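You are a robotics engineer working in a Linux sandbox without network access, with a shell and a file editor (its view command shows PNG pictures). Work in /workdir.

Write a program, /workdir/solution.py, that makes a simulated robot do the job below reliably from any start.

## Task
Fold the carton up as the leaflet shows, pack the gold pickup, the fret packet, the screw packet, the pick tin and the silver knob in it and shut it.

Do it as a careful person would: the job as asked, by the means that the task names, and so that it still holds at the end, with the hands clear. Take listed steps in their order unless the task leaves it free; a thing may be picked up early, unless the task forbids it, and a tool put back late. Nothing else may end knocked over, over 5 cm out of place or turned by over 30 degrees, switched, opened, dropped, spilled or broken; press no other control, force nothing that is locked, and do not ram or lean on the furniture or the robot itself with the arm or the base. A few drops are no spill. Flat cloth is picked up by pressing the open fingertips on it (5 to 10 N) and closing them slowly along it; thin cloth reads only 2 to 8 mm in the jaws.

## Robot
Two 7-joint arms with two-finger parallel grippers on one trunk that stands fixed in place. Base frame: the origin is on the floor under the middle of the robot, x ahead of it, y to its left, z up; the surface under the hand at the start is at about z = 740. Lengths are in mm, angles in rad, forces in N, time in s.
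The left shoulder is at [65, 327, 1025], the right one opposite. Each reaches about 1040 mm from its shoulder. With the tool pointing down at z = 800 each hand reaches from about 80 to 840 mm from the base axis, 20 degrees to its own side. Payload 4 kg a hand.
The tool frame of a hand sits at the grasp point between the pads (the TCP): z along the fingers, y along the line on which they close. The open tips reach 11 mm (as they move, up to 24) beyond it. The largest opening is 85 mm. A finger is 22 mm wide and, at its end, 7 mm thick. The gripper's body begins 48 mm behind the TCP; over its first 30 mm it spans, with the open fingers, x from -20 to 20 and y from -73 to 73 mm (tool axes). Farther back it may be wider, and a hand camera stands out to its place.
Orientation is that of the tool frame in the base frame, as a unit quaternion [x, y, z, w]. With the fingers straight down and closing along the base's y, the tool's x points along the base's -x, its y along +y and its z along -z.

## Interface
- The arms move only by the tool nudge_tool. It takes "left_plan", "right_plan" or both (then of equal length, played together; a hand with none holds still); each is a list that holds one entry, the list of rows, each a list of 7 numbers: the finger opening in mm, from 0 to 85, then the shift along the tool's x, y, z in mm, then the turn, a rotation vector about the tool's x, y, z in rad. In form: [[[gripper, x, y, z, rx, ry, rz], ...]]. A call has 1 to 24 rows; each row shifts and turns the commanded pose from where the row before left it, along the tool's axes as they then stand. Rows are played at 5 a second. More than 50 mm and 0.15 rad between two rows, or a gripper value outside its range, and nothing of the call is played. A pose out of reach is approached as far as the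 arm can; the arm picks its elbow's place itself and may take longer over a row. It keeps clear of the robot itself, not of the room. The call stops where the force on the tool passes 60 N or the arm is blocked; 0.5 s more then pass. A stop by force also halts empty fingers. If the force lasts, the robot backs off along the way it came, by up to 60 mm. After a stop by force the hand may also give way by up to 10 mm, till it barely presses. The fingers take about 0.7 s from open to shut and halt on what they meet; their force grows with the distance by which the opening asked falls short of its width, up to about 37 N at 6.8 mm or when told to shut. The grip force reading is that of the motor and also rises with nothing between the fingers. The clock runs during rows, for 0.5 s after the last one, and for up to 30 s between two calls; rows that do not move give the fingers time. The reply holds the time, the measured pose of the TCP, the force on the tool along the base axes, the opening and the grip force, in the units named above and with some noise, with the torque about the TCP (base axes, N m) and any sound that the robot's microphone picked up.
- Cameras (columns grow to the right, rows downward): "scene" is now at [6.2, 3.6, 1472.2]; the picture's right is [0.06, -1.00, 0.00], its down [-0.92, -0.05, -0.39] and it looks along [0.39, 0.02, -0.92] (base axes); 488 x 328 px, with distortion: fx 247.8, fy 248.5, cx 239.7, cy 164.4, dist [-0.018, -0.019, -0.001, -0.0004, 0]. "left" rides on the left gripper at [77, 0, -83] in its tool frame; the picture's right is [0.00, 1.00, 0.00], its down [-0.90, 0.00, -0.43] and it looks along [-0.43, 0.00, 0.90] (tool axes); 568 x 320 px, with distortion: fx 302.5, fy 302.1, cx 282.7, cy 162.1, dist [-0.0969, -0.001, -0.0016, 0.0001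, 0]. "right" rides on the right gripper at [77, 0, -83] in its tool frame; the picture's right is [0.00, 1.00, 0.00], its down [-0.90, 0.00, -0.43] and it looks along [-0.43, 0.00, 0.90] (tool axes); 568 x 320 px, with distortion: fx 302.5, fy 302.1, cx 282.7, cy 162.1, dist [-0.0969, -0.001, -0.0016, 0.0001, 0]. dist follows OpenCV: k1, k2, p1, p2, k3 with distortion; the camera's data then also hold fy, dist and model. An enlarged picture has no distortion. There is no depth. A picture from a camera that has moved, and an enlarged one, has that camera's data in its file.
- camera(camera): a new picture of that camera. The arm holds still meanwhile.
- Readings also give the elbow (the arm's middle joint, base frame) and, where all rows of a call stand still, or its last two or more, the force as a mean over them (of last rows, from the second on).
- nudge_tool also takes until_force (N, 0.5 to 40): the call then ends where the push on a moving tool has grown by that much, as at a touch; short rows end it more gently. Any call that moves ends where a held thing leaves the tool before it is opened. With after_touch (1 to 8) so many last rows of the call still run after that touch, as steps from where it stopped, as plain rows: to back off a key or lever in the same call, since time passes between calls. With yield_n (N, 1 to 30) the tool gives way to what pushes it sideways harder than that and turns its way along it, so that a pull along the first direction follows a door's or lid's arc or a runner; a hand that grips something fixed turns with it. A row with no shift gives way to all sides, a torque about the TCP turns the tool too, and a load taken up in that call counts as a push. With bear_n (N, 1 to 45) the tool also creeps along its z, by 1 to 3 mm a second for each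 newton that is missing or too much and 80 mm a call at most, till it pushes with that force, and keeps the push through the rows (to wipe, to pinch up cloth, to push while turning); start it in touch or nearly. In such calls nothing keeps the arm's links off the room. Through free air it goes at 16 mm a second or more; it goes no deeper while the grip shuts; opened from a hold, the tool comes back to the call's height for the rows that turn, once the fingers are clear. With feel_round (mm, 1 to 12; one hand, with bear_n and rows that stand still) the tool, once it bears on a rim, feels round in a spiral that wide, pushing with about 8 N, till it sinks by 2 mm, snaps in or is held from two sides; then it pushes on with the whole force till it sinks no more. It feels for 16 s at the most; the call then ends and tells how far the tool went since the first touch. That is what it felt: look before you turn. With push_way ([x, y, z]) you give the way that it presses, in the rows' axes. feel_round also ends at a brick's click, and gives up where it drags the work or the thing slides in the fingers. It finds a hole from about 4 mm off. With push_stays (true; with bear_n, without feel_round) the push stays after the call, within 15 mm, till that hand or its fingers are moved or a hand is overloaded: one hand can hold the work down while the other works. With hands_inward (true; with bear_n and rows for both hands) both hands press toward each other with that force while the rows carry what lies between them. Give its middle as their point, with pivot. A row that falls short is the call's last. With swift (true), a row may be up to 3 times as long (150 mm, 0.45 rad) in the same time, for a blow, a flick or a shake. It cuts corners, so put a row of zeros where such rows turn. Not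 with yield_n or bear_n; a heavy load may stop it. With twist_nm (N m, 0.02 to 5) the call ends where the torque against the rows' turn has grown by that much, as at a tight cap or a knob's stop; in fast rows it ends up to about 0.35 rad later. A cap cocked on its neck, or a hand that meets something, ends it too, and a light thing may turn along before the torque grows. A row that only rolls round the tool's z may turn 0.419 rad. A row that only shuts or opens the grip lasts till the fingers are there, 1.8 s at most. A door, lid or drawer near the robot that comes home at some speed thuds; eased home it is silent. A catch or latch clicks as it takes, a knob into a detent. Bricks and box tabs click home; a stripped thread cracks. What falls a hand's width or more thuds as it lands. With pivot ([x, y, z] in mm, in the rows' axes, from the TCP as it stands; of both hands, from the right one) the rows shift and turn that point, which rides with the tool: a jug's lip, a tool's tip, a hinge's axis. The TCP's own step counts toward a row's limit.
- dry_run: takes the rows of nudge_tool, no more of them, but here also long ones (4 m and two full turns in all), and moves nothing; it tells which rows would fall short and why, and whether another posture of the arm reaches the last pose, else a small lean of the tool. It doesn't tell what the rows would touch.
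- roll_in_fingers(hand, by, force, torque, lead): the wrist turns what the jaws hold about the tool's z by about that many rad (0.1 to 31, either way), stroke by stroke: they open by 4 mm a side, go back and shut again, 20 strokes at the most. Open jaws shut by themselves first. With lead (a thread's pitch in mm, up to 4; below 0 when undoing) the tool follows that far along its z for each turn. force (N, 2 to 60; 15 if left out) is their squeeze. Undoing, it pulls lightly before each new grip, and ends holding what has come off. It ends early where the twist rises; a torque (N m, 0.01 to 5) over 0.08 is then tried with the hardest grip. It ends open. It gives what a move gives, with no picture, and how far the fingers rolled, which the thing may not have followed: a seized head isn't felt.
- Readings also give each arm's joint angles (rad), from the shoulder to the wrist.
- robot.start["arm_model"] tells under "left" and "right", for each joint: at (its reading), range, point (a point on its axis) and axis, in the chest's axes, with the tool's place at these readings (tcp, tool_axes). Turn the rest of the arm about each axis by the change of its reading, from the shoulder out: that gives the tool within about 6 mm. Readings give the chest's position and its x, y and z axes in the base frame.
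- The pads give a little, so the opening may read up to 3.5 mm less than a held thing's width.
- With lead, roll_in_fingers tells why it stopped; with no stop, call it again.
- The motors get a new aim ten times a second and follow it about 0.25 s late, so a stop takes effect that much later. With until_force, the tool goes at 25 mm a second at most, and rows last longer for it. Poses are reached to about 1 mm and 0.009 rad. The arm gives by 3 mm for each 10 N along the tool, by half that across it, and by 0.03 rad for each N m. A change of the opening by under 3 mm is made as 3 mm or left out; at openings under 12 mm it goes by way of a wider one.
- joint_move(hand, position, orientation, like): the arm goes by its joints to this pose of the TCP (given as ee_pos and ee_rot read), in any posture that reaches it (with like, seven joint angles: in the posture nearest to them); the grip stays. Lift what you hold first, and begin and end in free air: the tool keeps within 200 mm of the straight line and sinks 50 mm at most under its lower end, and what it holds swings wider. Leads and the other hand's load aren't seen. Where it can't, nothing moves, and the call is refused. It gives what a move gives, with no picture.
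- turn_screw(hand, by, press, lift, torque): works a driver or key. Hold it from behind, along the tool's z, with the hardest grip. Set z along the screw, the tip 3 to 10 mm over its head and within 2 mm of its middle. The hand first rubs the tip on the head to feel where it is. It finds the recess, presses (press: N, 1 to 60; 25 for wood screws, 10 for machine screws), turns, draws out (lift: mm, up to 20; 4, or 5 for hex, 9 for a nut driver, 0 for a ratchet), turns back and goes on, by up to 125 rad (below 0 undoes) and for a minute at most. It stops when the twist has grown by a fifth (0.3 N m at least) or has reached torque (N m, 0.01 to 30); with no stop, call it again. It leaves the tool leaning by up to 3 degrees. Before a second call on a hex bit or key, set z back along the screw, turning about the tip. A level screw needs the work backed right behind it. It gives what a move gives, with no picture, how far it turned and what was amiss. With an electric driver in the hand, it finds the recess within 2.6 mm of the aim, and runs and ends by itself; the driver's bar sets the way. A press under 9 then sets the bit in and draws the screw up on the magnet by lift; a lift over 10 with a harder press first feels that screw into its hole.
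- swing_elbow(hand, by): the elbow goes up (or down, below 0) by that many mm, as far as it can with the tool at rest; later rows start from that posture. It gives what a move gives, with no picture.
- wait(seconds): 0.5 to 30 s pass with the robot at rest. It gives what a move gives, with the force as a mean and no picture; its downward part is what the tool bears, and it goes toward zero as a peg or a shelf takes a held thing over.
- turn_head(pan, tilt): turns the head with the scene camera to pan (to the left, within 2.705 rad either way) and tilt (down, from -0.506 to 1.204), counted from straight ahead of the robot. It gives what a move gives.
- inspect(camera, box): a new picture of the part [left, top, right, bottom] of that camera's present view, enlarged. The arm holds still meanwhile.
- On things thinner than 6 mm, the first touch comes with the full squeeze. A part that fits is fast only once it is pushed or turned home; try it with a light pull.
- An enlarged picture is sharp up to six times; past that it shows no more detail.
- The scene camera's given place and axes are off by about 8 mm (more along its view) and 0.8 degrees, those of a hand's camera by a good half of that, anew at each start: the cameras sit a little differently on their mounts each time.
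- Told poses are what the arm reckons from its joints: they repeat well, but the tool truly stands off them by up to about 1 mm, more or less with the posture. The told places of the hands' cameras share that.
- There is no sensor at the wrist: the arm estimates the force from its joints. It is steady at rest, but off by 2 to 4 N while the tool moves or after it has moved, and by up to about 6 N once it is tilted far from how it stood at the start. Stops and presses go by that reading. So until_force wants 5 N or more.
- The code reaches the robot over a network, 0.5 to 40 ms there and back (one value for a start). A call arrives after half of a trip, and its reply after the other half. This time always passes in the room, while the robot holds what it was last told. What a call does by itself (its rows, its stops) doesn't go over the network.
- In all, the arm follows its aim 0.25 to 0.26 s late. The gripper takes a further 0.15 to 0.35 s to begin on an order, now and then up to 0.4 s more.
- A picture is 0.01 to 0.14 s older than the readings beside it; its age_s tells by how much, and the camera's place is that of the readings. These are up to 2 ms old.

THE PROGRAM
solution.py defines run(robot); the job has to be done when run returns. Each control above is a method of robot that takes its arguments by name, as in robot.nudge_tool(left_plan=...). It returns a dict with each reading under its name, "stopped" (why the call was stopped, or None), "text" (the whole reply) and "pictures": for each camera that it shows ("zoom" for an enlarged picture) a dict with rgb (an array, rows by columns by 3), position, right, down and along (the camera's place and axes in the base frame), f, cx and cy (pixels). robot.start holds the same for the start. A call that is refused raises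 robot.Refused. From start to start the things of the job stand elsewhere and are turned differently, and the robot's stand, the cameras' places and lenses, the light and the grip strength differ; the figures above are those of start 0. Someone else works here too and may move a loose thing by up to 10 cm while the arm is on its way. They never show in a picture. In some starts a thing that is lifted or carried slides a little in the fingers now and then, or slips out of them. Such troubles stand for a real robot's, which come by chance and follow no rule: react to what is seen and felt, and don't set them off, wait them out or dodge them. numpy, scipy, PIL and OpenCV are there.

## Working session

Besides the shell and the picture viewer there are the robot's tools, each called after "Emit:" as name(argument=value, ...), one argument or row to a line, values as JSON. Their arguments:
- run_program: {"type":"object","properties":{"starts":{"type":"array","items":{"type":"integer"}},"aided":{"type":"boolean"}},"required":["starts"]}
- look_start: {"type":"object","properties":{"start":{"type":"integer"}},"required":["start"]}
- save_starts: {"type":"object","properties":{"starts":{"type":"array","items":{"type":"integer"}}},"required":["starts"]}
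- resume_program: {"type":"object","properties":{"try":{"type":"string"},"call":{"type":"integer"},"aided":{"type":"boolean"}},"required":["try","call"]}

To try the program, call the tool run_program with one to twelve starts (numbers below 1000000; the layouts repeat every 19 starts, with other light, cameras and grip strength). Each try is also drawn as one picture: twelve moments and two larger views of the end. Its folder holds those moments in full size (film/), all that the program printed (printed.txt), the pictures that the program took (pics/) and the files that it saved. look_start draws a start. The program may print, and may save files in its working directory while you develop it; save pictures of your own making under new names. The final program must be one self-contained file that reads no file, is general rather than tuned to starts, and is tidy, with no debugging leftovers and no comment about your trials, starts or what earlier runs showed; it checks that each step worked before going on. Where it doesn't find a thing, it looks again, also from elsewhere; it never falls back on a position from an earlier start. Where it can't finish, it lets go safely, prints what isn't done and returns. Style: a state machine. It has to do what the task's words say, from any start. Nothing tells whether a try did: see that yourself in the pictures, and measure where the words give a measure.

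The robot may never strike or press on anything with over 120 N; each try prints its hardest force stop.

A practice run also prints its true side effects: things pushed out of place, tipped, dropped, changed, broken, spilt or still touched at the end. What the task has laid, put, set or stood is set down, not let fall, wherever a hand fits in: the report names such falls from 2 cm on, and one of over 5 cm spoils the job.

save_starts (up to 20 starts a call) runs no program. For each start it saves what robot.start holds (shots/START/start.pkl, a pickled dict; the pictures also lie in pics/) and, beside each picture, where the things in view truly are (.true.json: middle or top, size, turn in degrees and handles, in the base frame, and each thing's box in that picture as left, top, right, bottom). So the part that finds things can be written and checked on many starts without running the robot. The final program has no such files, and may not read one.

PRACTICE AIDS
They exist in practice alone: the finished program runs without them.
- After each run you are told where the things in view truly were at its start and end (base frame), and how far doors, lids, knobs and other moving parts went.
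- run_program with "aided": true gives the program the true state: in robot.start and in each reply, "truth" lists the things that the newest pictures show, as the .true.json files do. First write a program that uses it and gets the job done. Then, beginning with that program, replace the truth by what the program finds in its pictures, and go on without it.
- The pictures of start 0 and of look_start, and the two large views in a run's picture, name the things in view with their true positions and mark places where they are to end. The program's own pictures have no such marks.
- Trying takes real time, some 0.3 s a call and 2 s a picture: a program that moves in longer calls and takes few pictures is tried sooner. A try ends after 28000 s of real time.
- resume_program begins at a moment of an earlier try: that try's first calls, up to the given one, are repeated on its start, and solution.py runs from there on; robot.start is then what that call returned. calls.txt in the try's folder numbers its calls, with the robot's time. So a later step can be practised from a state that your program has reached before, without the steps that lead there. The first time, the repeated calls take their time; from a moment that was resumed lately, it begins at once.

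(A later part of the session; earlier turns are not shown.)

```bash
        seen = self.sight(picture, lambda p: np.linalg.norm(p[:2] - grasp.item.place[:2]) < 130).get(name)
        if seen is None or np.linalg.norm(seen.place[:2] - grasp.item.place[:2]) > 30:
            if name == "silver knob" and self.tries["taking the " + name] % 2:
                self.mistaken.append(grasp.item.place[:2])
            raise Hitch(f"the {name} is no longer where it was seen")
        swing = wrap(seen.place[2] - grasp.item.place[2], -90, 180) if not seen.round else 0
        if abs(swing) > 15 or seen.size != grasp.item.size:
            grasp = self.choose([seen])
        else:
            grasp = grasp._replace(item=seen, yaw=grasp.yaw + swing)
        pose = grasp.pose()
        arms.move("right", [pose.raised(80), pose.raised(45), pose.raised(32)])
        if arms.move("right", [pose, pose], step=10, until_force=9) and arms.measured("right").p[2] > pose.p[2] + 5:
            raise Hitch(f"a finger met something beside the {name}")
        self.clamping = "right"
        arms.move("right", [pose.opened(grasp.width - 9)] * 5)
        self.check_hold(grasp)
        arms.move("right", [arms.aim["right"].raised(dz) for dz in (15, 70)], carrying=True)
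        return grasp

    def check_hold(self, grasp):
        if not -4.5 < self.arms.gap("right") - grasp.width < 5:
            raise Hitch(f"the {grasp.item.name} isn't in the jaws")

    def set_down(self, grasp, via, pose):
        """Carries the held thing over these poses to its place and lets go once it rests there."""
        arms, squeeze = self.arms, grasp.width - 9
        arms.move("right", [p.opened(squeeze) for p in (*via, pose.raised(70))], carrying=True)
        self.check_hold(grasp)
        arms.move("right", [pose.opened(squeeze)] * 2, step=12, carrying=True, until_force=8)
        self.check_hold(grasp)
        rest = arms.aim["right"].opened(min(85, grasp.width + 7))
        arms.move("right", [rest] * 4 + [rest.raised(25), rest.raised(110)])
        self.clamping = None

    def set_aside(self, grasp, needed):
        """Moves a thing to a free place within easy reach."""
        spot = free_spot(self.table, grasp, needed)
        grasp = self.pick(grasp)
        self.set_down(grasp, [], grasp.pose(spot, floor=0.3))

    def slot(self, item):
        """The thing's own place in the box, or the nearest one that is free."""
        own = np.array(KINDS[item.name].slot, float)
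        half = np.array(item.size[:2]) / 2
        limit = [74, 51] - half
        spots = np.mgrid[-limit[0] - 5:limit[0] + 6:2, 2 - limit[1]:limit[1] + 1:2].reshape(2, -1).T
        spots = np.vstack([own, spots])
        cost = np.linalg.norm(spots - own, axis=1)
        for other in self.packed.values():
            corners = self.frame.local(other.solid())[:, :2]
            for span, weight in ((half + 1, 3.0), ([half[0] + 15, TIP_HALF_WIDTH], 2.0)):
                overlap = np.minimum(spots + span, corners.max(0)) - np.maximum(spots - span, corners.min(0))
                cost += weight * np.clip(overlap, 0, None).prod(1)
        return self.frame.point([*spots[cost.argmin()], 0])

    def look_in_box(self):
        """Notes what the hand's camera sees in the box."""
        pose = self.frame.pose([0, -25, 150], gap=85)
        now = self.arms.aim["right"]
        side = [] if self.in_box(now.p) else [self.frame.pose([220, -25, 220], gap=85)]
        self.arms.move("right", side + [pose])
        return self.sight(self.eyes.shoot("right"), self.in_box, 0.35)

    # -- the states

    def survey(self):
        for hand in HANDS:
            self.arms.jump(hand, self.far_pose(hand))
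        self.locate()
        self.frame = Frame(*self.frame.place[:2], wrap(self.frame.place[2], -270))
        return self.place_blank

    def place_blank(self):
        return self.calibrate if self.bring(BLANK_SITE, self.drag_blank, 90) else self.place_blank

    def calibrate(self):
        """The blank serves as a target: first for the right hand's camera, then for the scene camera."""
        self.attempt("calibrating the cameras", 4)
        self.locate()
        before, pictures = self.frame.place, []
        for x, y, roll in ((0, -70, 0), (-50, 30, -90), (40, 110, -180)):
            pose = self.frame.pose([x, y, 215], roll=roll, gap=85)
            while pose.stretch("right") > MOST_STRETCH - 10:
                pose = pose.shifted(5 * unit([*(SHOULDER["right"] - pose.p)[:2], 0]))
            self.arms.move("right", [pose, pose])
            pictures.append(self.eyes.shoot("right"))
        self.park()
        scene = self.locate()
        if travel(self.frame.place - before) > 3:
            return self.place_blank
        place, _ = fit_outline(pictures, before, {}, spans=(25, 12))
        place, share = fit_outline(pictures, place, {}, free_mount=True, spans=(12, 5, 3, 3))
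        _, scene_share = fit_outline([scene], place, {}, free_place=False, free_mount=True, spans=(28, 12, 5, 3))
        if share < 0.3 or scene_share < 0.5:
            for camera in self.eyes.cameras.values():
                camera.mount = np.zeros(6)
            return self.calibrate
        self.frame = Frame(*place)
        return self.fold_sides

    def fold_sides(self):
        self.look(*SIDES)
        for name in SIDES:
            angle = self.angles.get(name, 0)
            if angle < 82:
                self.crease(name, 152 if angle < 60 else 162, 10)
                return self.fold_sides
        return self.fold_ears

    def ear_due(self, names):
        """Folds one ear that doesn't stand far enough in. The back ones have to clear the back wall."""
        for name in names:
            angle, back = self.angles.get(name, 0), name in BACK_EARS
            if angle < (88 if back else 68):
                self.crease_ear(name, 168 if back else 158, (15 if angle > 60 else 6) if back else 3 * (angle > 45))
                return True
        return False

    def fold_ears(self):
        self.look(*SIDES, *FRONT_EARS, *BACK_EARS)
        fresh = [name for name in BACK_EARS if self.angles.get(name, 0) < 60]
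        return self.fold_ears if self.ear_due(fresh + FRONT_EARS) else self.raise_front

    def raise_front(self):
        self.look(*FRONT)
        if self.angles.get("front wall", 0) > 25:
            return self.lock_front
        retry = self.attempt("raising the front wall", 6)
        self.take_up("inner wall", (10, 12, 8)[retry % 3])
        self.springy.update(FRONT)
        way = front_way(self.frame)
        self.arms.move("right", way, step=25)
        self.arms.wait(2)
        self.arms.move("right", way[:3:-1] + [way[3].shifted(self.frame.vector(0, -15, 0)), way[3].raised(60)])
        self.angles.update(zip(FRONT, (45, 20, 10)))
        return self.raise_front

    def lock_front(self):
        """Rolls the inner wall over the ears and presses its tabs into the base."""
        retry = self.attempt("locking the front wall", 4)
        frame, arms, edge = self.frame, self.arms, EDGES["inner wall"]
        arms.heard = ""
        if self.angles["wall top"] + self.angles["inner wall"] < 150:
            way = roll_way(frame)
            self.pin("left", edge.pin, edge.pin_lean, 14, way[0])
            arms.move("right", way[:2])
            arms.move("right", way[2:], step=12)
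            self.clamping = "right"
            arms.move("right", [over_front(frame, 20, 14, arms.aim["right"].gap)] * 2
                      + [over_front(frame, 20, 14, 5)] * 5)
            arms.move("right", [over_front(frame, 20, 14, 30)] * 4 + [over_front(frame, 20, 80, 30)])
            self.clamping = None
            arms.move("left", [arms.aim["left"].drawn(30), arms.aim["left"].raised(110), self.near_pose("left")])
        for x in (0, -55, 55):
            if arms.heard.count("click") < 2:
                arms.move("right", [frame.pose([x, -64, z], roll=-90) for z in (80, 80, 60, 60, 46, 40, 38 - retry, 80)])
        clicks = arms.heard.count("click")
        self.angles.update(LOCKED)
        self.springy -= set(SIDES + FRONT_EARS)
        self.look(*FRONT)
        rolled = self.angles["front wall"] > 80 and self.angles["wall top"] + self.angles["inner wall"] > 150
        if not rolled or (clicks < 2 and retry < 1):
            return self.lock_front
        self.angles.update(LOCKED)
        self.springy -= set(FRONT)
        return self.place_box

    def place_box(self):
        return self.crease_lid if self.bring(BOX_SITE, self.pull_box, 200) else self.place_box

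    def crease_lid(self):
        """Wings and flap get their creases while the table still backs the lid."""
        self.look(*BACK_EARS, *WINGS, "flap")
        if self.ear_due(BACK_EARS):
            return self.crease_lid
        for name in WINGS:
            angle = self.angles.get(name, 0)
            if angle < 88:
                self.crease(name, 165, 5 if angle < 60 else 15)
                return self.crease_lid
        if self.angles.get("flap", 0) < 25:
            # A flap that is only half folded springs against the front wall and so keeps the lid shut.
            self.crease("flap", 100, 0)
            return self.crease_lid
        return self.raise_lid

    def raise_lid(self):
        self.look("back wall", "lid")
        frame, arms, back = self.frame, self.arms, self.angles.get("back wall", 0)
        if back > 40:
            return self.pack
        self.attempt("raising the back wall", 5)
        wing = frame.pose([-WING_X + 1, 185, 13], (4, 25))
        self.pin("right", (45, -20), (15, -12), 12, wing.opened(30).raised(50))
        self.springy.update(("back wall", "lid"))
        if back < 12:
            arms.move("left", [wing.opened(30).raised(50)] + [wing.opened(30)] * 2)
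            self.clamping = "left"
            arms.move("left", [wing] * 3 + [with_back_wall(frame, wing, a) for a in np.linspace(8, 62, 8)])
            arms.wait(2)
            arms.move("left", [with_back_wall(frame, wing.opened(30).raised(dz), 62) for dz in (0, 0, 0, 60)])
            self.clamping = None
        else:
            arms.move("left", [frame.pose([-170, 200, 190])])
        self.angles.update({"back wall": 49, "lid": 10})
        sweep = behind_lid(frame, -30, range(14, 63, 8), 22, 0)
        arms.move("left", [frame.pose([-100, 200, 190]), frame.pose([-60, 285, 150], (0, 2)),
                           frame.pose([-30, 285, 25], (0, 10))], step=40)
        sweep += [on_lid(frame, -30, b, c, 22, 0) for b, c in ((62, 15), (70, 18), (78, 21), (85, 22))]
        arms.move("left", sweep, step=25)
        arms.wait(6)
        arms.move("left", sweep[:1:-1] + [frame.pose([-90, 235, 90], (0, 8)), frame.pose([-190, 225, 110])])
        return self.raise_lid

    def pack(self):
        self.attempt("packing", 30)
        self.map_table()
        outside = self.table.items
        self.packed = {name: item for name, item in self.packed.items() if name not in outside}
        missing = [name for name in KINDS if name not in self.packed and name not in outside]
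        if missing:
            self.packed.update({n: item for n, item in self.look_in_box().items() if n not in outside})
        if len(self.packed) == len(KINDS):
            return self.shut
        if not outside:
            retry = self.attempt("finding the " + " and the ".join(missing), 5)
            self.mistaken = []
            self.eyes.turn_head((-0.3, 0.3)[retry % 2], (0.98, 0.85)[retry // 2 % 2])
            return self.pack
        grasp = self.choose(outside.values())
        if not grasp.upright:
            self.set_aside(grasp, cv2.dilate(footprint(self.table.solids), np.ones((21, 21), np.uint8)))
            return self.pack
        grasp = self.pick(grasp)
        spot, yaw = self.slot(grasp.item), self.frame.place[2]
        beside = grasp.pose(self.frame.point([max(190, self.frame.local(self.arms.aim["right"].p)[0]), -10, 0]), yaw, 73)
        self.set_down(grasp, [beside], grasp.pose(spot, yaw, CARD + 0.3))
        self.packed[grasp.item.name] = grasp.item._replace(place=np.r_[spot[:2], yaw])
        self.packed.update({n: item for n, item in self.look_in_box().items() if n in self.packed})
        return self.pack

    def shut(self):
        self.look("back wall", "lid")
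        if self.angles["back wall"] > 80 and abs(self.angles["lid"] - 90) < 8:
            return None
        self.attempt("shutting the lid", 5)
        frame, arms = self.frame, self.arms

        def stop(y, z):
            return frame.poke(np.array([0, y, z]), [0, -1, 0], (12, -12))

        def push(*stations):
            return [on_lid(frame, -20, back, lid, lean, 90) for back, lid, lean in stations]

        # The right finger keeps the box from sliding while the left one brings the lid over.
        sweep = behind_lid(frame, -20, (38, 46, 54, 62), 24, 90)
        arms.go({"left": [frame.pose([-190, 235, 110], (0, 8), 90), frame.pose([-20, 240, 90], (0, 15), 90), sweep[0]],
                 "right": [stop(-80, 120), stop(-76, 20), stop(-BASE_Y - MID, 15)]})
        arms.move("left", sweep[1:] + push((62, 12, 25), (75, 16, 25), (88, 22, 28), (90, 33, 30), (90, 43, 30)), step=25)
        arms.move("right", [stop(-85, 20), stop(-105, 150)])
        arms.move("left", push((90, 52, 32), (90, 60, 35)), step=20)

        # The right finger takes the lid over by its flap, so that the left hand can go astride the hinge.
        arms.move("right", [on_flap(frame, 60, 45, 20), on_flap(frame, 60, 50), on_flap(frame, 60, 62)], step=20)
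        arms.move("left", [arms.aim["left"].drawn(30)] + [astride_lid(frame, 60, 10).drawn(30)] * 3
                  + [astride_lid(frame, 60, back) for back in (8, 4, 0)])

        # The flap is bent in behind the front wall and the lid is lowered onto it.
        bends = list(zip((70, 80, 90, 98, 106), (0.9, 1.7, 2.6, 3.3, 4.0)))
        arms.go({"right": [on_flap(frame, 60, flap, shift=d) for flap, d in bends],
                 "left": [astride_lid(frame, 60, -0.7 * d) for _, d in bends]})
        arms.go({"right": [on_flap(frame, lid, 106, shift=4) for lid in (64, 68, 71, 74)],
                 "left": [astride_lid(frame, lid, -3) for lid in (64, 68, 71, 74)]})
        arms.go({"right": [rear_edge(frame, y, z) for y, z in ((-51, 55), (-53, 54), (-53, 54))],
                 "left": [astride_lid(frame, lid, -3) for lid in (78, 82, 82)]})
        arms.go({"right": [rear_edge(frame, -62, 57), rear_edge(frame, -80, 60), rear_edge(frame, -85, 115)],
                 "left": [astride_lid(frame, 82)]})
        arms.move("left", [astride_lid(frame, lid) for lid in (85, 88, 91, 93, 93)])
        off = astride_lid(frame, 86, 6)
        arms.move("left", [off, off.drawn(60), frame.pose([-200, 90, 200], roll=90)])
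        self.angles.update({"back wall": 89, "lid": 91, "flap": 88, **dict.fromkeys(WINGS + BACK_EARS, 92)})
        arms.wait(5)
        return self.shut


def run(robot):
    Job(robot).run()
E
cat > dev/aid.py <<'E'


# ======== development aid (never part of the final program)
import json as _json, time as _time, traceback as _tb
np.set_printoptions(precision=1, suppress=True, linewidth=200)
_T = {}; _seen = {}; _LOG = open("log.txt", "w"); _REC = open("rec.jsonl", "w"); _N = [0]; _JOB = []
def _log(*a): print(*a, file=_LOG, flush=True)
def _nm(n): return n.replace("carton ", "").replace("lid wing", "wing").replace("lid flap", "flap")
def _ab(n): return "".join(w[0] for w in n.split()).upper()
def _ang(): return " ".join(f"{_ab(_nm(n))}={t['now']:.0f}" for n, t in sorted(_seen.items()) if abs(t.get("now", 0)) > 1.5)
_call = Arms.call
def _c(self, name, **kw):
    r = _call(self, name, **kw); _N[0] += 1
    if r.get("truth") and r.get("pictures"):
        _seen.clear()
        for t in r["truth"]:
            if t["name"] in KINDS and t["name"] in _T and np.linalg.norm(np.subtract(t["centre"], _T[t["name"]]["centre"])) > 3: _log("   moved", t["name"], _T[t["name"]]["centre"], "->", t["centre"], "tilt", t["tilt"])
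            _T[t["name"]] = t; _seen[t["name"]] = t
    if r.get("pictures"):
        j = _JOB[0]; cam = j.eyes.cameras[kw["camera"]]
        print(_json.dumps(dict(n=_N[0], call=name, kw=kw, state=_JOB[1:], truth=r.get("truth"), mount=cam.mount.tolist(), green=None if cam.green is None else cam.green.tolist(),
              place=j.frame.place.tolist() if j.frame else None, angles={k: float(v) for k, v in j.angles.items()}, springy=sorted(j.springy))), file=_REC, flush=True)
    where = lambda: " < ".join(f"{f.name}:{f.lineno}" for f in _tb.extract_stack()[::-1] if f.name not in ("_c", "<lambda>", "go", "move", "w"))[:60]
    if r.get("stopped"): _log("   STOP", _N[0], where(), r["stopped"][:110])
    for l in r.get("text", "").splitlines():
        if any(w in l.lower() for w in ("heard", "short by")): _log("   >", _N[0], where(), l[:200])
    if name == "nudge_tool":
        F = {h: np.linalg.norm(r[h + "_ft_force"]) for h in HANDS}
        if max(F.values()) > 36: _log("   force", _N[0], where(), {h: round(f) for h, f in F.items()})
    return r
Arms.call = _c
def _wrap(n):
    f = getattr(Job, n)
    def w(self):
        _JOB[:] = [self, n]; _log(f"== {n} call {_N[0]} t={self.arms.reply['t']:.0f}")
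        try: return f(self)
        except Hitch as h: _log("   HITCH", h); raise
    w.__name__ = n; setattr(Job, n, w)
for _n in "survey place_blank calibrate fold_sides fold_ears raise_front lock_front place_box crease_lid raise_lid pack shut".split(): _wrap(_n)
_fit = fit_outline
def fit_outline(pictures, place, angles, *a, **k):
    p, share = _fit(pictures, place, angles, *a, **k); c = _T.get("carton")
    _log(f"   fit {p} share {share:.2f}", "" if not c else f"err {np.array([*(p[:2] - c['centre'][:2]), wrap(p[2] - c['yaw'])])} tilt {c['tilt']} | {_ang()}")
    return p, share
_meas = Job.measure
def _m(self, picture, name):
    t = [t["now"] for n, t in _seen.items() if _nm(n) == name and "now" in t]
    v = _meas(self, picture, name) if "measure_crease" in globals() else None
    _log(f"      {name}: seen {v} true {t}")
    return v if v is not None and not USE_TRUTH else t[0] if t else v if v is not None else self.angles[name]
Job.measure = _m
_find = find_items
def find_items(picture, *a, **k):
    found = _find(picture, *a, **k)
    _log("   items", " | ".join(f"{n.split()[0]} {f.match:.2f} " + (str(f.place[:2] - _T[n]["centre"][:2]) if n in _T else str(f.place)) + ("TIPPED" if f.size != KINDS[n].size else "") for n, f in found.items()))
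    return found
Job.find_items = None
_pick = Job.pick
def _p(self, g): _log("   pick", g.item.name, g.item.place, f"yaw {g.yaw:.0f}", g.lean, g.width, g.gap); return _pick(self, g)
Job.pick = _p
_route = Route.__init__
def _r(self, *a): _route(self, *a); _log("   route", self.goal, len(self.way), f"unfit {self.unfitness(self.goal):.1f} risk {self.risk(self.way).max():.0f}", self.in_the_way())
Route.__init__ = _r
def _peek(arms, tag):
    if _T: arms.call("camera", camera="scene"); _log("   peek", tag, _ang(), _T["carton"]["centre"], _T["carton"]["yaw"])
USE_TRUTH = True
_run = run
def run(robot):
    t0 = _time.time(); _run(robot); j = _JOB[0]
    _peek(j.arms, "end"); print(f"{_time.time() - t0:.0f}s", _ang(), {k: v for k, v in j.tries.items() if v and not k.startswith(("pack", "plac"))})
E
cat > build.sh <<'E'
#!/bin/bash
cd /workdir; cat src/*.py "$@" > solution.py; python -m py_compile solution.py && wc -l solution.py
E
chmod +x build.sh; ./build.sh dev/aid.py
```

```text
1610 solution.py
```

```bash
cd /workdir; ls; wc -l src/*.py dev/*.py; cat build.sh
```

```text
__pycache__
build.sh
dev
pics
runs
shots
solution.py
src
start0
tmp
   211 src/a_base.py
    77 src/b_carton.py
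   209 src/c_vision.py
   119 src/d_items.py
   230 src/e_plan.py
   140 src/f_moves.py
   554 src/g_job.py
    70 dev/aid.py
     4 dev/chk.py
    66 dev/clear.py
    13 dev/col.py
    38 dev/e1.py
    11 dev/e10.py
    28 dev/e11.py
    18 dev/e12.py
    17 dev/e13.py
    21 dev/e14.py
    24 dev/e15.py
    27 dev/e16.py
    35 dev/e17.py
    47 dev/e18.py
    32 dev/e19.py
    26 dev/e2.py
    62 dev/e20.py
    33 dev/e21.py
    30 dev/e3.py
    34 dev/e4.py
    37 dev/e5.py
    48 dev/e6.py
    18 dev/e7.py
    32 dev/e8.py
    27 dev/e9.py
    38 dev/kin.py
    88 dev/lib0.py
   109 dev/lib1.py
    64 dev/mock.py
    21 dev/mont.py
    30 dev/opt.py
   146 dev/paths.py
    24 dev/rect.py
    25 dev/s1.py
    22 dev/t1.py
    30 dev/t2.py
    22 dev/t3.py
    20 dev/t4.py
    20 dev/t5.py
    14 dev/top.py
  3011 total
#!/bin/bash
cd /workdir; cat src/*.py "$@" > solution.py; python -m py_compile solution.py && wc -l solution.py
```

```bash
cd /workdir; cat src/a_base.py src/b_carton.py
```

```text
"""Folds a mailer carton, packs five guitar parts in it and shuts it.

Lengths are in mm and angles in degrees. The carton's frame has its origin in the middle of the
base, X to the right and Y toward the lid. A crease angle is 0 where the card lies flat.
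"""
import re
from typing import NamedTuple

import cv2
import numpy as np
from scipy import ndimage, optimize, sparse, spatial
from scipy.spatial.transform import Rotation

TABLE = 740.0
HANDS = ("left", "right")
OTHER = {"left": "right", "right": "left"}
SIGN = {"left": -1, "right": 1}
SHOULDER = {"left": np.array([65.0, 327.0, 1025.0]), "right": np.array([65.0, -327.0, 1025.0])}
WRIST, LEAST_STRETCH, MOST_STRETCH = 309.0, 265.0, 715.0
POSTURE = [-0.3, 0.5, -0.8, 1.5, 0.35, 1.3, 2.55]
DOWN = np.array([[0.0, -1, 0], [-1, 0, 0], [0, 0, -1]])
TIP_HALF_WIDTH, TIP_THICKNESS = 11.0, 5.3


class Hitch(Exception):
    """A step went wrong and may be tried again."""


# ---------------------------------------------------------------- geometry

def sin(a):
    return np.sin(np.radians(a))


def cos(a):
    return np.cos(np.radians(a))


def unit(v):
    return np.asarray(v, float) / np.linalg.norm(v)


def wrap(a, low=-180.0, period=360.0):
    return (a - low) % period + low


def turn(*vector):
    """The matrix of a rotation vector."""
    return cv2.Rodrigues(np.radians(np.array(vector, float)))[0]


def tip_reach(gap):
    """How far the fingertips stand beyond the TCP at this opening."""
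    return float(np.interp(gap, [0, 20, 40, 50, 60, 72, 85], [24.4, 24.7, 23.0, 21.5, 19.4, 16.0, 11.2]))


class Pose(NamedTuple):
    """A hand's TCP, axes and opening."""
    p: np.ndarray
    R: np.ndarray
    gap: float

    def shifted(self, v):
        return self._replace(p=self.p + v)

    def raised(self, dz):
        return self.shifted([0, 0, dz])

    def above(self, height):
        return self.raised(max(0.0, TABLE + height - self.p[2]))

    def drawn(self, d):
        return self.shifted(-d * self.R[:, 2])

    def opened(self, gap):
        return self._replace(gap=gap)

    def stretch(self, hand):
        """The distance from the shoulder to the wrist."""
        return float(np.linalg.norm(self.drawn(WRIST).p - SHOULDER[hand]))


class Frame:
    """A frame on the table, in which hand poses are given by the place of the fingertips."""

    def __init__(self, x, y, yaw=-90.0):
        self.place = np.array([x, y, yaw], float)
        self.origin, self.R = np.array([x, y, TABLE]), turn(0, 0, yaw)

    def point(self, v):
        return np.asarray(v, float) @ self.R.T + self.origin

    def vector(self, *v):
        return self.R @ v

    def local(self, p):
        return (np.asarray(p, float) - self.origin) @ self.R

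    @staticmethod
    def axes(lean, roll):
        return turn(-lean[1], lean[0], 0) @ turn(0, 0, roll) @ DOWN

    def pose(self, tip, lean=(0, 0), roll=0, gap=0.0, pad=None):
        """The wrist leans toward X and Y by lean. With pad, tip is the pad of the finger on that side."""
        R = self.axes(lean, roll)
        side = 0 if pad is None else np.sign(R[:2, 1] @ pad) * gap / 2
        return Pose(self.point(tip - R @ [0, side, tip_reach(gap)]), self.R @ R, gap)

    def poke(self, point, normal, lean=(0, 0), roll=0):
        """Shut fingers that just touch a face at this point."""
        n = unit(normal)
        across = abs(n @ self.axes(lean, roll))
        return self.pose(point + n * (TIP_HALF_WIDTH * across[0] + TIP_THICKNESS * across[1]), lean, roll)


# ---------------------------------------------------------------- arms

class Arms:
    """Moves the hands through poses given in the base frame."""

    # Turns are spread about the middle of each wrist's range, so that they never cross its ends.
    MIDDLE = {h: turn(0, 0, -90 - 110 * SIGN[h]) @ DOWN for h in HANDS}

    def __init__(self, robot):
        self.robot, self.reply, self.heard = robot, robot.start, ""
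        self.aim = {h: self.measured(h) for h in HANDS}

    def measured(self, hand):
        R = Rotation.from_quat(self.reply[hand + "_ee_rot"]).as_matrix()
        return Pose(np.array(self.reply[hand + "_ee_pos"], float), R, float(np.clip(self.gap(hand), 0, 85)))

    def gap(self, hand):
        return float(self.reply[hand + "_gripper_width"])

    def lag(self, hand):
        """How far the hand is held off its aim."""
        return self.measured(hand).p - self.aim[hand].p

    def sync(self, *hands):
        for h in hands:
            self.aim[h] = self.measured(h).opened(self.aim[h].gap)

    def call(self, name, **arguments):
        reply = getattr(self.robot, name)(**arguments)
        if "left_ee_pos" in reply:
            self.reply = reply
        self.heard += "".join(re.findall(r"heard:.*", reply["text"]))
        return reply

    def wait(self, seconds):
        self.call("wait", seconds=seconds)

    def jump(self, hand, pose):
        """Goes to a pose in free air and in the working posture."""
        try:
            self.call("joint_move", hand=hand, position=pose.p.tolist(), like=POSTURE,
                      orientation=Rotation.from_matrix(pose.R).as_quat().tolist())
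            self.sync(hand)
        except self.robot.Refused:
            pass
        self.move(hand, [pose])

    def move(self, hand, way, **options):
        return self.go({hand: way}, **options)

    def go(self, ways, step=45.0, carrying=False, **options):
        """Plays a list of poses for each hand that moves; the shorter list rests at its end.

        Tells whether a touch that was asked for ended the move.
        """
        rows = self.spread(ways, step)
        while rows:
            count = len(rows) % 24 or 24
            plans = {h + "_plan": [self.relative([self.aim[h]] + [row[h] for row in rows[:count]])] for h in rows[0]}
            reply = self.call("nudge_tool", **plans, **options)
            stopped = reply["stopped"]
            number = re.search(r"row (\d+)", stopped or "")
            count = min(count, max(1, int(number[1]))) if number else count
            self.aim.update(rows[count - 1])
            wanted, rows = dict(self.aim), rows[count:]
            short = [h for h in HANDS if h + " hand out of reach" in reply["text"]]
            self.sync(*(HANDS if stopped else short))
            if stopped and "as was asked" in stopped:
                return True
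            if stopped and (carrying or "left the tool" not in stopped):
                raise Hitch(stopped.split(";")[0])
            if stopped or (short and rows):
                rows = self.spread({h: [row.get(h, wanted[h]) for row in rows] or [wanted[h]] for h in HANDS}, step)
        return False

    def spread(self, ways, step):
        """Cuts the ways into rows that are short enough for the robot."""
        rows, last = [], dict(self.aim)
        for i in range(max(map(len, ways.values()))):
            goal = {h: way[min(i, len(way) - 1)] for h, way in ways.items()}
            ends = {h: Rotation.from_matrix(self.MIDDLE[h].T @ np.array([last[h].R, goal[h].R])).as_rotvec(True)
                    for h in ways}
            length = max(max(np.linalg.norm(goal[h].p - last[h].p) / step, np.linalg.norm(b - a) / 8.2)
                         for h, (a, b) in ends.items())
            for u in np.linspace(0, 1, int(length) + 2)[1:]:
                rows.append({h: Pose(last[h].p + u * (goal[h].p - last[h].p),
                                     self.MIDDLE[h] @ turn(*(a + u * (b - a))), goal[h].gap)
                             for h, (a, b) in ends.items()})
            last = goal
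        return rows

    @staticmethod
    def relative(poses):
        return [[float(b.gap), *(a.R.T @ (b.p - a.p)).tolist(), *Rotation.from_matrix(a.R.T @ b.R).as_rotvec().tolist()]
                for a, b in zip(poses, poses[1:])]


# ---------------------------------------------------------------- the carton

CARD = 2.8
MID = CARD / 2
SIDE_X, SIDE_HEIGHT, EAR_Y = 101.5, 47.8, 65.8
BASE_Y, WALL, WALL_TOP, FRONT_EDGE = 69.1, 47.0, 6.9, 167.3
LID, FLAP, WING_X, WING = 128.2, 39.2, 97.2, 39.1
LID_Y, FLAP_Y = BASE_Y + WALL, BASE_Y + WALL + LID


class Panel(NamedTuple):
    parent: str
    hinge: tuple
    outward: tuple
    outline: np.ndarray


def band(half_near, near, half_far, far):
    return np.array([(-half_near, near), (half_near, near), (half_far, far), (-half_far, far)])


def blank_panels():
    """The panels of the flat blank, each after the one that it hangs on."""
    inner = LID_Y + WALL_TOP
    panels = {
        "base": Panel("", (0, 0), (1, 0), band(SIDE_X, -BASE_Y, SIDE_X, BASE_Y)),
        "front wall": Panel("base", (0, -BASE_Y), (0, -1), band(103, -BASE_Y, 103, -LID_Y)),
        "wall top": Panel("front wall", (0, -LID_Y), (0, -1), band(100, -LID_Y, 100, -inner)),
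        "inner wall": Panel("wall top", (0, -inner), (0, -1), band(99.5, -inner, 96.5, -FRONT_EDGE)),
        "back wall": Panel("base", (0, BASE_Y), (0, 1), band(SIDE_X, BASE_Y, SIDE_X, LID_Y)),
        "lid": Panel("back wall", (0, LID_Y), (0, 1), band(WING_X, LID_Y, WING_X, FLAP_Y)),
        "flap": Panel("lid", (0, FLAP_Y), (0, 1), band(93, FLAP_Y, 81, FLAP_Y + FLAP))}
    side = [(SIDE_X, -EAR_Y), (SIDE_X + SIDE_HEIGHT, -EAR_Y), (SIDE_X + SIDE_HEIGHT, EAR_Y), (SIDE_X, EAR_Y)]
    front_ear = [(104.5, -EAR_Y), (147, -EAR_Y), (147, -104), (138, -125), (104.5, -125)]
    back_ear = [(104.5, EAR_Y), (147, EAR_Y), (147, 100), (137.5, 120), (104.5, 120)]
    wing = [(WING_X, 122.3), (105, 124), (112, 129), (121, 138), (129, 151), (WING_X + WING, 165),
            (WING_X + WING, 222.5), (WING_X, 238)]
    for hand, s in SIGN.items():
        mirror = np.array([s, 1])
        panels[hand + " side"] = Panel("base", (s * SIDE_X, 0), (s, 0), mirror * side)
        panels[hand + " front ear"] = Panel(hand + " side", (0, -EAR_Y), (0, -1), mirror * front_ear)
        panels[hand + " back ear"] = Panel(hand + " side", (0, EAR_Y), (0, 1), mirror * back_ear)
        panels[hand + " wing"] = Panel("lid", (s * WING_X, 0), (s, 0), mirror * wing)
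    return panels


PANELS = blank_panels()


def fold(angles, name, points):
    """Where points of a flat panel come to lie at these crease angles."""
    while name != "base":
        panel = PANELS[name]
        hinge, (x, y), a = np.array([*panel.hinge, MID]), panel.outward, angles.get(name, 0.0)
        points, name = (points - hinge) @ turn(y * a, -x * a, 0).T + hinge, panel.parent
    return points


def prism(outline, *levels):
    return np.vstack([np.c_[outline, np.full(len(outline), z)] for z in levels])


def slabs(angles):
    """The corners of each panel."""
    return [fold(angles, name, prism(panel.outline, 0, CARD)) for name, panel in PANELS.items()]


def rim(outline, spacing):
    """Points along a polygon's sides, short of its corners, and the sides' directions."""
    points, ways = [], []
    for a, b in zip(outline, np.roll(outline, -1, 0)):
        count = int(np.linalg.norm(b - a) / spacing)
        points += [a + (b - a) * (i + 1) / (count + 1) for i in range(count)]
        ways += [unit(b - a)] * count
    return np.array(points), np.array(ways)
```

```bash
cd /workdir; cat src/c_vision.py src/d_items.py
```

```text
# ---------------------------------------------------------------- pictures

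class Camera:
    """What has been learnt about a camera: its true seat on the mount and how it renders the table."""

    def __init__(self, spread):
        self.mount, self.spread, self.green = np.zeros(6), np.repeat(spread, 3), None


class Picture:
    def __init__(self, data, camera):
        self.data, self.camera = data, camera
        self.axes = np.array([data["right"], data["down"], data["along"]], float)
        rgb = cv2.GaussianBlur(np.asarray(data["rgb"], np.float32), (0, 0), 0.7) + 4
        self.light = rgb.sum(2)
        red, green, blue = cv2.split(np.log(rgb))
        tone = np.dstack([green - red, green - blue])
        if camera.green is None:
            camera.green = self.commonest_green(tone)
        self.tone = tone - camera.green
        self.table = np.hypot(self.tone[..., 0] / 0.13, self.tone[..., 1] / 0.16) < 1
        self.card = np.hypot((self.tone[..., 0] + 0.41) / 0.17, (self.tone[..., 1] - 0.07) / 0.2) < 1

    @staticmethod
    def commonest_green(tone):
        a, b = tone.reshape(-1, 2).T
        counts, across, down = np.histogram2d(a, b, 50, [[0.04, 0.54], [0.1, 0.6]])
        i, j = np.unravel_index(ndimage.gaussian_filter(counts, 2).argmax(), counts.shape)
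        return np.array([across[i], down[j]], np.float32) + 0.005

    def seat(self, mount=None):
        mount = self.camera.mount if mount is None else mount
        return self.data["position"] + mount[:3] @ self.axes, turn(*mount[3:]) @ self.axes

    def project(self, points, mount=None):
        position, axes = self.seat(mount)
        d = (points - position) @ axes.T
        x, y = np.moveaxis(d[..., :2] / np.maximum(d[..., 2:], 1), -1, 0)
        k1, k2, p1, p2, k3 = self.data.get("dist", np.zeros(5))
        r = np.minimum(x * x + y * y, 2)
        x, y = x * k + 2 * p1 * x * y + p2 * (r + 2 * x * x), y * k + p1 * (r + 2 * y * y) + 2 * p2 * x * y
        return np.stack([self.data["cx"] + self.data["f"] * x,
                         self.data["cy"] + self.data.get("fy", self.data["f"]) * y], -1)

    def cast(self, points, height=0.0):
        """Where the rays through these points meet a level plane over the table."""
        position = self.seat()[0]
        return position + (points - position) * (TABLE + height - position[2]) / (points[..., 2:] - position[2])

    def ground(self, pixel, height):
        """The point at this height over the table that a pixel shows."""
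        position, axes = self.seat()
        aim = np.array(pixel, float)
        for _ in range(4):
            point = position + np.r_[(aim - [self.data["cx"], self.data["cy"]]) / self.data["f"], 1] @ axes * 100
            aim += pixel - self.project(point)
        return self.cast(point, height)

    def scale(self, point):
        """Pixels to the mm at a point."""
        position, axes = self.seat()
        return self.data["f"] / ((point - position) @ axes[2])

    @staticmethod
    def sample(image, pixels, outside=0.0):
        return cv2.remap(image.astype(np.float32), pixels.astype(np.float32), None, cv2.INTER_LINEAR,
                         borderValue=outside)

    def cover(self, solids):
        """The mask of convex solids given by their corners."""
        return hulls(self.table.shape, [self.project(s) for s in solids])


def hulls(shape, polygons):
    mask = np.zeros(shape, np.uint8)
    for corners in polygons:
        hull = cv2.convexHull(np.round(16 * np.clip(corners, -1e4, 1e4)).astype(np.int32))
        cv2.fillConvexPoly(mask, hull, 1, shift=4)
    return mask


CELL = 4.0
GRID_X, GRID_Y = np.arange(100, 1100, CELL), np.arange(-640, 640, CELL)
GRID = np.stack(np.broadcast_arrays(GRID_X[:, None], GRID_Y, TABLE), -1)


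def cells(points):
    """Column and row of points in the table's grid."""
    return (points[..., 1::-1] - [GRID_Y[0], GRID_X[0]]) / CELL


def search_carton(picture, angles, guess, yaws):
    """The place at which the carton's shape best matches the card seen against the table."""
    seen = picture.sample(picture.card * 1.0 - picture.table, picture.project(GRID))
    half, best = 90, (-np.inf, None)
    seen = np.pad(seen, half)
    for yaw in yaws:
        frame = Frame(*guess[:2], yaw)
        shape = hulls((2 * half + 1,) * 2,
                      [cells(picture.cast(frame.point(s))) - cells(frame.origin) + half for s in slabs(angles)])
        template = 2.0 * shape - cv2.dilate(shape, np.ones((11, 11), np.uint8))
        _, score, _, (j, i) = cv2.minMaxLoc(cv2.matchTemplate(seen, template.astype(np.float32), cv2.TM_CCORR))
        best = max(best, (score / abs(template).sum(), (GRID_X[i], GRID_Y[j], yaw)))
    return np.array(best[1], float), best[0]


def outline_marks(picture, frame, angles, names, span):
    """Pairs points on the outline of these panels with the border of the table's colour nearby.

    Gives the points in the carton's frame, the pixels found, the outward normals and the number sought.
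    """
    points, normals = [], []
    for name in names:
        flat, ways = rim(PANELS[name].outline, 5)
        low, high, ahead = (fold(angles, name, prism(p, z)) for p, z in ((flat, 0), (flat, CARD), (flat + ways, 0)))
        a, b, c = (picture.project(frame.point(p)) for p in (low, high, ahead))
        across = (c - a)[:, ::-1] * [1, -1] / np.linalg.norm(c - a + 1e-9, axis=1, keepdims=True)
        for n in (across, -across):
            points.append(np.where(((b - a) * n).sum(1, keepdims=True) > 0, high, low))
            normals.append(n)
    points, normals = np.vstack(points), np.vstack(normals)
    pixels, scale = picture.project(frame.point(points)), picture.scale(frame.origin)
    cover = picture.cover([frame.point(s) for s in slabs(angles)])
    beyond = pixels[:, None] + normals[:, None] * np.array([[2.0], [2 + 3 * scale], [2 + 6 * scale]])
    outer = picture.sample(cover, beyond, 1).max(1) < 0.5
    points, normals, pixels = points[outer], normals[outer], pixels[outer]
    if not len(points):
        return points, pixels, normals, 0

    steps = np.arange(-round(span * scale) - 4, round(span * scale) + 4.1, 0.5)
    line = pixels[:, None] + steps[:, None] * normals[:, None]
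    greenness = np.clip(picture.sample(picture.tone[..., 0], line), -0.5, 0.1)
    rise = ndimage.gaussian_filter1d(greenness, 2, order=1)
    table, card = picture.sample(picture.table, line), picture.sample(picture.card, line)
    rise *= (np.roll(table, -6, 1) > 0.5) & (np.roll(np.maximum(card, greenness < -0.25), 6, 1) > 0.5)
    rise[:, :7] = rise[:, -7:] = 0
    found = rise.max(1) > 0.02
    peak = np.clip(rise - 0.6 * rise.max(1, keepdims=True), 0, None)
    peak *= abs(np.arange(len(steps)) - rise.argmax(1)[:, None]) < 5
    offset = peak[found] @ steps / peak[found].sum(1)
    return points[found], pixels[found] + offset[:, None] * normals[found], normals[found], len(found)


def fit_outline(pictures, place, angles, names=tuple(PANELS), free_place=True, free_mount=False, spans=(12, 5, 3)):
    """Fits the carton's place, the camera's seat or both to the outline in pictures of one camera.

    Gives the place and the share of the outline that was met within 2 mm.
    """
    camera = pictures[0].camera
    values = np.r_[place, camera.mount, 0.0]
    free = np.r_[[free_place] * 3, [free_mount] * 6, True]

    def misses(v):
        frame = Frame(*v[:3])
        return np.concatenate([((p.project(frame.point(points), v[3:9]) - pixels) * normals).sum(1)
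                               / p.scale(frame.origin) + v[9] for p, (points, pixels, normals, _) in zip(pictures, marks)])

    def residuals(x):
        values[free] = x
        miss = misses(values)
        return np.r_[miss / (1 + (miss / (span / 4)) ** 2) ** 0.25 / 2, values[3:9] / camera.spread, values[9],
                     (values[:3] - place) / 100]

    for span in spans:
        marks = [outline_marks(p, Frame(*values[:3]), angles, names, span) for p in pictures]
        values[free] = optimize.least_squares(residuals, values[free], method="trf", x_scale="jac", max_nfev=15).x
        camera.mount = values[3:9].copy()
    return values[:3], (abs(misses(values)) < 2).sum() / max(20, sum(m[3] for m in marks))


class Eyes:
    def __init__(self, arms):
        self.arms, self.whole = arms, None
        self.cameras = {"scene": Camera([6.0, 0.7]), "left": Camera([4.0, 0.4]), "right": Camera([4.0, 0.4])}

    def shoot(self, name):
        return Picture(self.arms.call("camera", camera=name)["pictures"][name], self.cameras[name])

    def turn_head(self, pan, tilt):
        self.arms.call("turn_head", pan=pan, tilt=tilt)
        self.whole = self.shoot("scene")

    def view(self, points, tiles=1):
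        """An enlarged scene picture round these points, put together from tiles by tiles parts."""
        limit = np.array(self.whole.table.shape[::-1])
        pixels = np.clip(self.whole.project(points), 0, limit)
        size = limit * np.clip(np.ptp(pixels, axis=0) / limit, 0.2, 1).max()
        corner = np.clip((pixels.min(0) + pixels.max(0) - size) / 2, 0, limit - size)
        parts = []
        for index in np.ndindex(tiles, tiles):
            box = np.r_[corner + size * index / tiles - 3, corner + size * np.add(index, 1) / tiles + 3]
            box = np.clip(box, 0, np.r_[limit, limit]).astype(int).tolist()
            parts.append(self.arms.call("inspect", camera="scene", box=box)["pictures"]["zoom"])
        return Picture(self.stitch(parts), self.cameras["scene"])

    @staticmethod
    def stitch(parts):
        f = parts[0]["f"]
        starts = np.array([[-p["cx"], -p["cy"]] for p in parts]) * [[f / p["f"]] for p in parts]
        ends = starts + [np.array(p["rgb"].shape[1::-1]) * f / p["f"] for p in parts]
        low = starts.min(0)
        canvas = np.zeros((*(ends.max(0) - low).astype(int)[::-1], 3), np.uint8)
        for part, start in zip(parts, starts):
            cv2.warpAffine(np.asarray(part["rgb"], np.uint8), np.c_[np.eye(2) * f / part["f"], start - low],
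                           canvas.shape[1::-1], canvas, borderMode=cv2.BORDER_TRANSPARENT)
        return {**parts[0], "rgb": canvas, "cx": -low[0], "cy": -low[1]}


# ---------------------------------------------------------------- the things to pack

class Kind(NamedTuple):
    size: tuple
    round: bool
    colour: str
    slot: tuple


KINDS = {"fret packet": Kind((30, 70, 18), False, "teal", (-3.5, 12)),
         "gold pickup": Kind((37, 69, 23), False, "yellow", (-58, 16)),
         "pick tin": Kind((44, 44, 17), True, "red", (55, 28)),
         "screw packet": Kind((36, 50, 20), False, "yellow", (55, -24)),
         "silver knob": Kind((19, 19, 20), True, "silver", (-52, -34))}

# Least and greatest log(green / red) and log(green / blue), counted from those of the table.
COLOURS = {"teal": ((0.05, -1.0), (2.0, -0.12)), "yellow": ((-0.68, 0.36), (-0.2, 2.0)),
           "red": ((-3.0, -0.4), (-0.6, 0.2)), "silver": ((-0.36, -0.35), (-0.12, 0.02))}


class Item(NamedTuple):
    """A thing as it lies: place is x, y and the direction of its width."""
    name: str
    place: np.ndarray
    size: tuple
    match: float = 0.0

    @property
    def round(self):
        return KINDS[self.name].round and abs(self.size[0] - self.size[1]) < 3

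    def outline(self, margin=0.0):
        a, b = self.size[0] / 2 + margin, self.size[1] / 2 + margin
        around = np.arange(0, 360, 30)
        return a * np.c_[cos(around), sin(around)] if self.round else band(a, -b, a, b)

    def solid(self, margin=0.0):
        return Frame(*self.place).point(prism(self.outline(margin), 0, self.size[2]))

    def showing(self, margin=0.0):
        """The part that stands out in pictures: the knob's side mirrors whatever it stands on."""
        if KINDS[self.name].colour == "silver":
            return Frame(*self.place).point(prism(self.outline(margin), 14.5, 17))
        return self.solid(margin)


def climb(score, start, steps):
    """Maximises a function by trying steps along each axis and halving them."""
    best, value, steps = np.array(start, float), score(start), np.array(steps, float)
    while steps[0] > 0.4:
        trials = [best + s * move for move in np.diag(steps) if move.any() for s in (1, -1)]
        values = [score(trial) for trial in trials]
        if max(values) > value:
            best, value = trials[np.argmax(values)], max(values)
        else:
            steps /= 2
    return best


def fit_item(picture, item, own, plain):
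    """Lays a thing's shape over the pixels that may belong to it and rates the match."""
    middle = Frame(*item.place).point([0, 0, 10])
    half = int((20 + item.size[1] * 0.8) * picture.scale(middle))
    corner = np.round(picture.project(middle)).astype(int) - half
    window = np.dstack(np.meshgrid(*(c + np.arange(2 * half) for c in corner)))
    own, body = picture.sample(own, window), picture.sample(own | plain, window)
    clutter = np.maximum(body, 0.5 * picture.sample(~picture.table & ~picture.card, window, 2))

    def mask(place, margin=0.0):
        return hulls(own.shape, [picture.project(item._replace(place=place).showing(margin)) - corner]) > 0

    def score(place):
        inside = mask(place)
        return (body[inside] + 0.2 * own[inside]).sum() / max(inside.sum(), 1) + 0.3 * (inside * body).sum() / body.sum()

    starts = [item.place] if item.round else [item.place + [0, 0, a] for a in range(0, 180, 15)]
    place = climb(score, max(starts, key=score), (4, 4, 0 if item.round else 8))
    inside, ring = mask(place), mask(place, 8) & ~mask(place, 3)
    if not mask(place, -3).any() or not ring.any():
        return item
    match = 2 * body[inside].mean() - 1 - clutter[ring].mean() - 2 * max(0.0, 0.25 - own[inside].mean())
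    if KINDS[item.name].colour == "silver":
        # Unlike the other small parts, the dome has a highlight and no dark spot.
        light = picture.sample(picture.light, window, 1)
        around = np.median((light / (1 + 0.4 * picture.sample(picture.card, window)))[ring])
        dim, peak = np.percentile(light[mask(place, -3)], [10, 100]) / around
        match -= 2 * max(0.0, 1 - dim) + 0.7 * max(0.0, 2 - peak)
    return item._replace(place=place, match=float(match))


def find_items(picture, carton_cover, allowed, least=0.5):
    """The best match for each thing whose place is allowed, with no patch given to two of them."""
    near_carton = cv2.dilate(carton_cover, np.ones((5, 5), np.uint8)) > 0
    foreground = ~picture.table & ~(picture.card & near_carton)
    masks = {colour: foreground & (cv2.inRange(picture.tone, *bounds) > 0) for colour, bounds in COLOURS.items()}
    masks["silver"] &= picture.light > 0.9 * cv2.blur(picture.light, (61, 61))
    plain = foreground & ~masks["teal"] & ~masks["yellow"] & ~masks["red"]
    fits = []
    for name, kind in KINDS.items():
        own, (w, l, h) = masks[kind.colour], kind.size
        patches = cv2.morphologyEx(own.astype(np.uint8), cv2.MORPH_OPEN, np.ones((3, 3), np.uint8))
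        _, _, stats, middles = cv2.connectedComponentsWithStats(patches)
        for area, middle in zip(stats[1:, cv2.CC_STAT_AREA], middles[1:]):
            point = picture.ground(middle, h * 0.7)
            if not allowed(point) or not 0.1 < area / picture.scale(point) ** 2 / (w * l) < 5:
                continue
            fit = fit_item(picture, Item(name, np.r_[point[:2], 0], kind.size), own, plain)
            fits.append(fit)
            if 0.1 < fit.match < 0.7 and kind.colour != "silver":
                tipped = fit_item(picture, fit._replace(size=(h, l, w)), own, plain)
                fits.append(tipped._replace(match=tipped.match - 0.15))
    found = {}
    for fit in sorted(fits, key=lambda f: -f.match):
        taken = any(np.linalg.norm(fit.place[:2] - other.place[:2]) < 22 for other in found.values())
        if fit.match > least and fit.name not in found and not taken:
            found[fit.name] = fit
    return found
```

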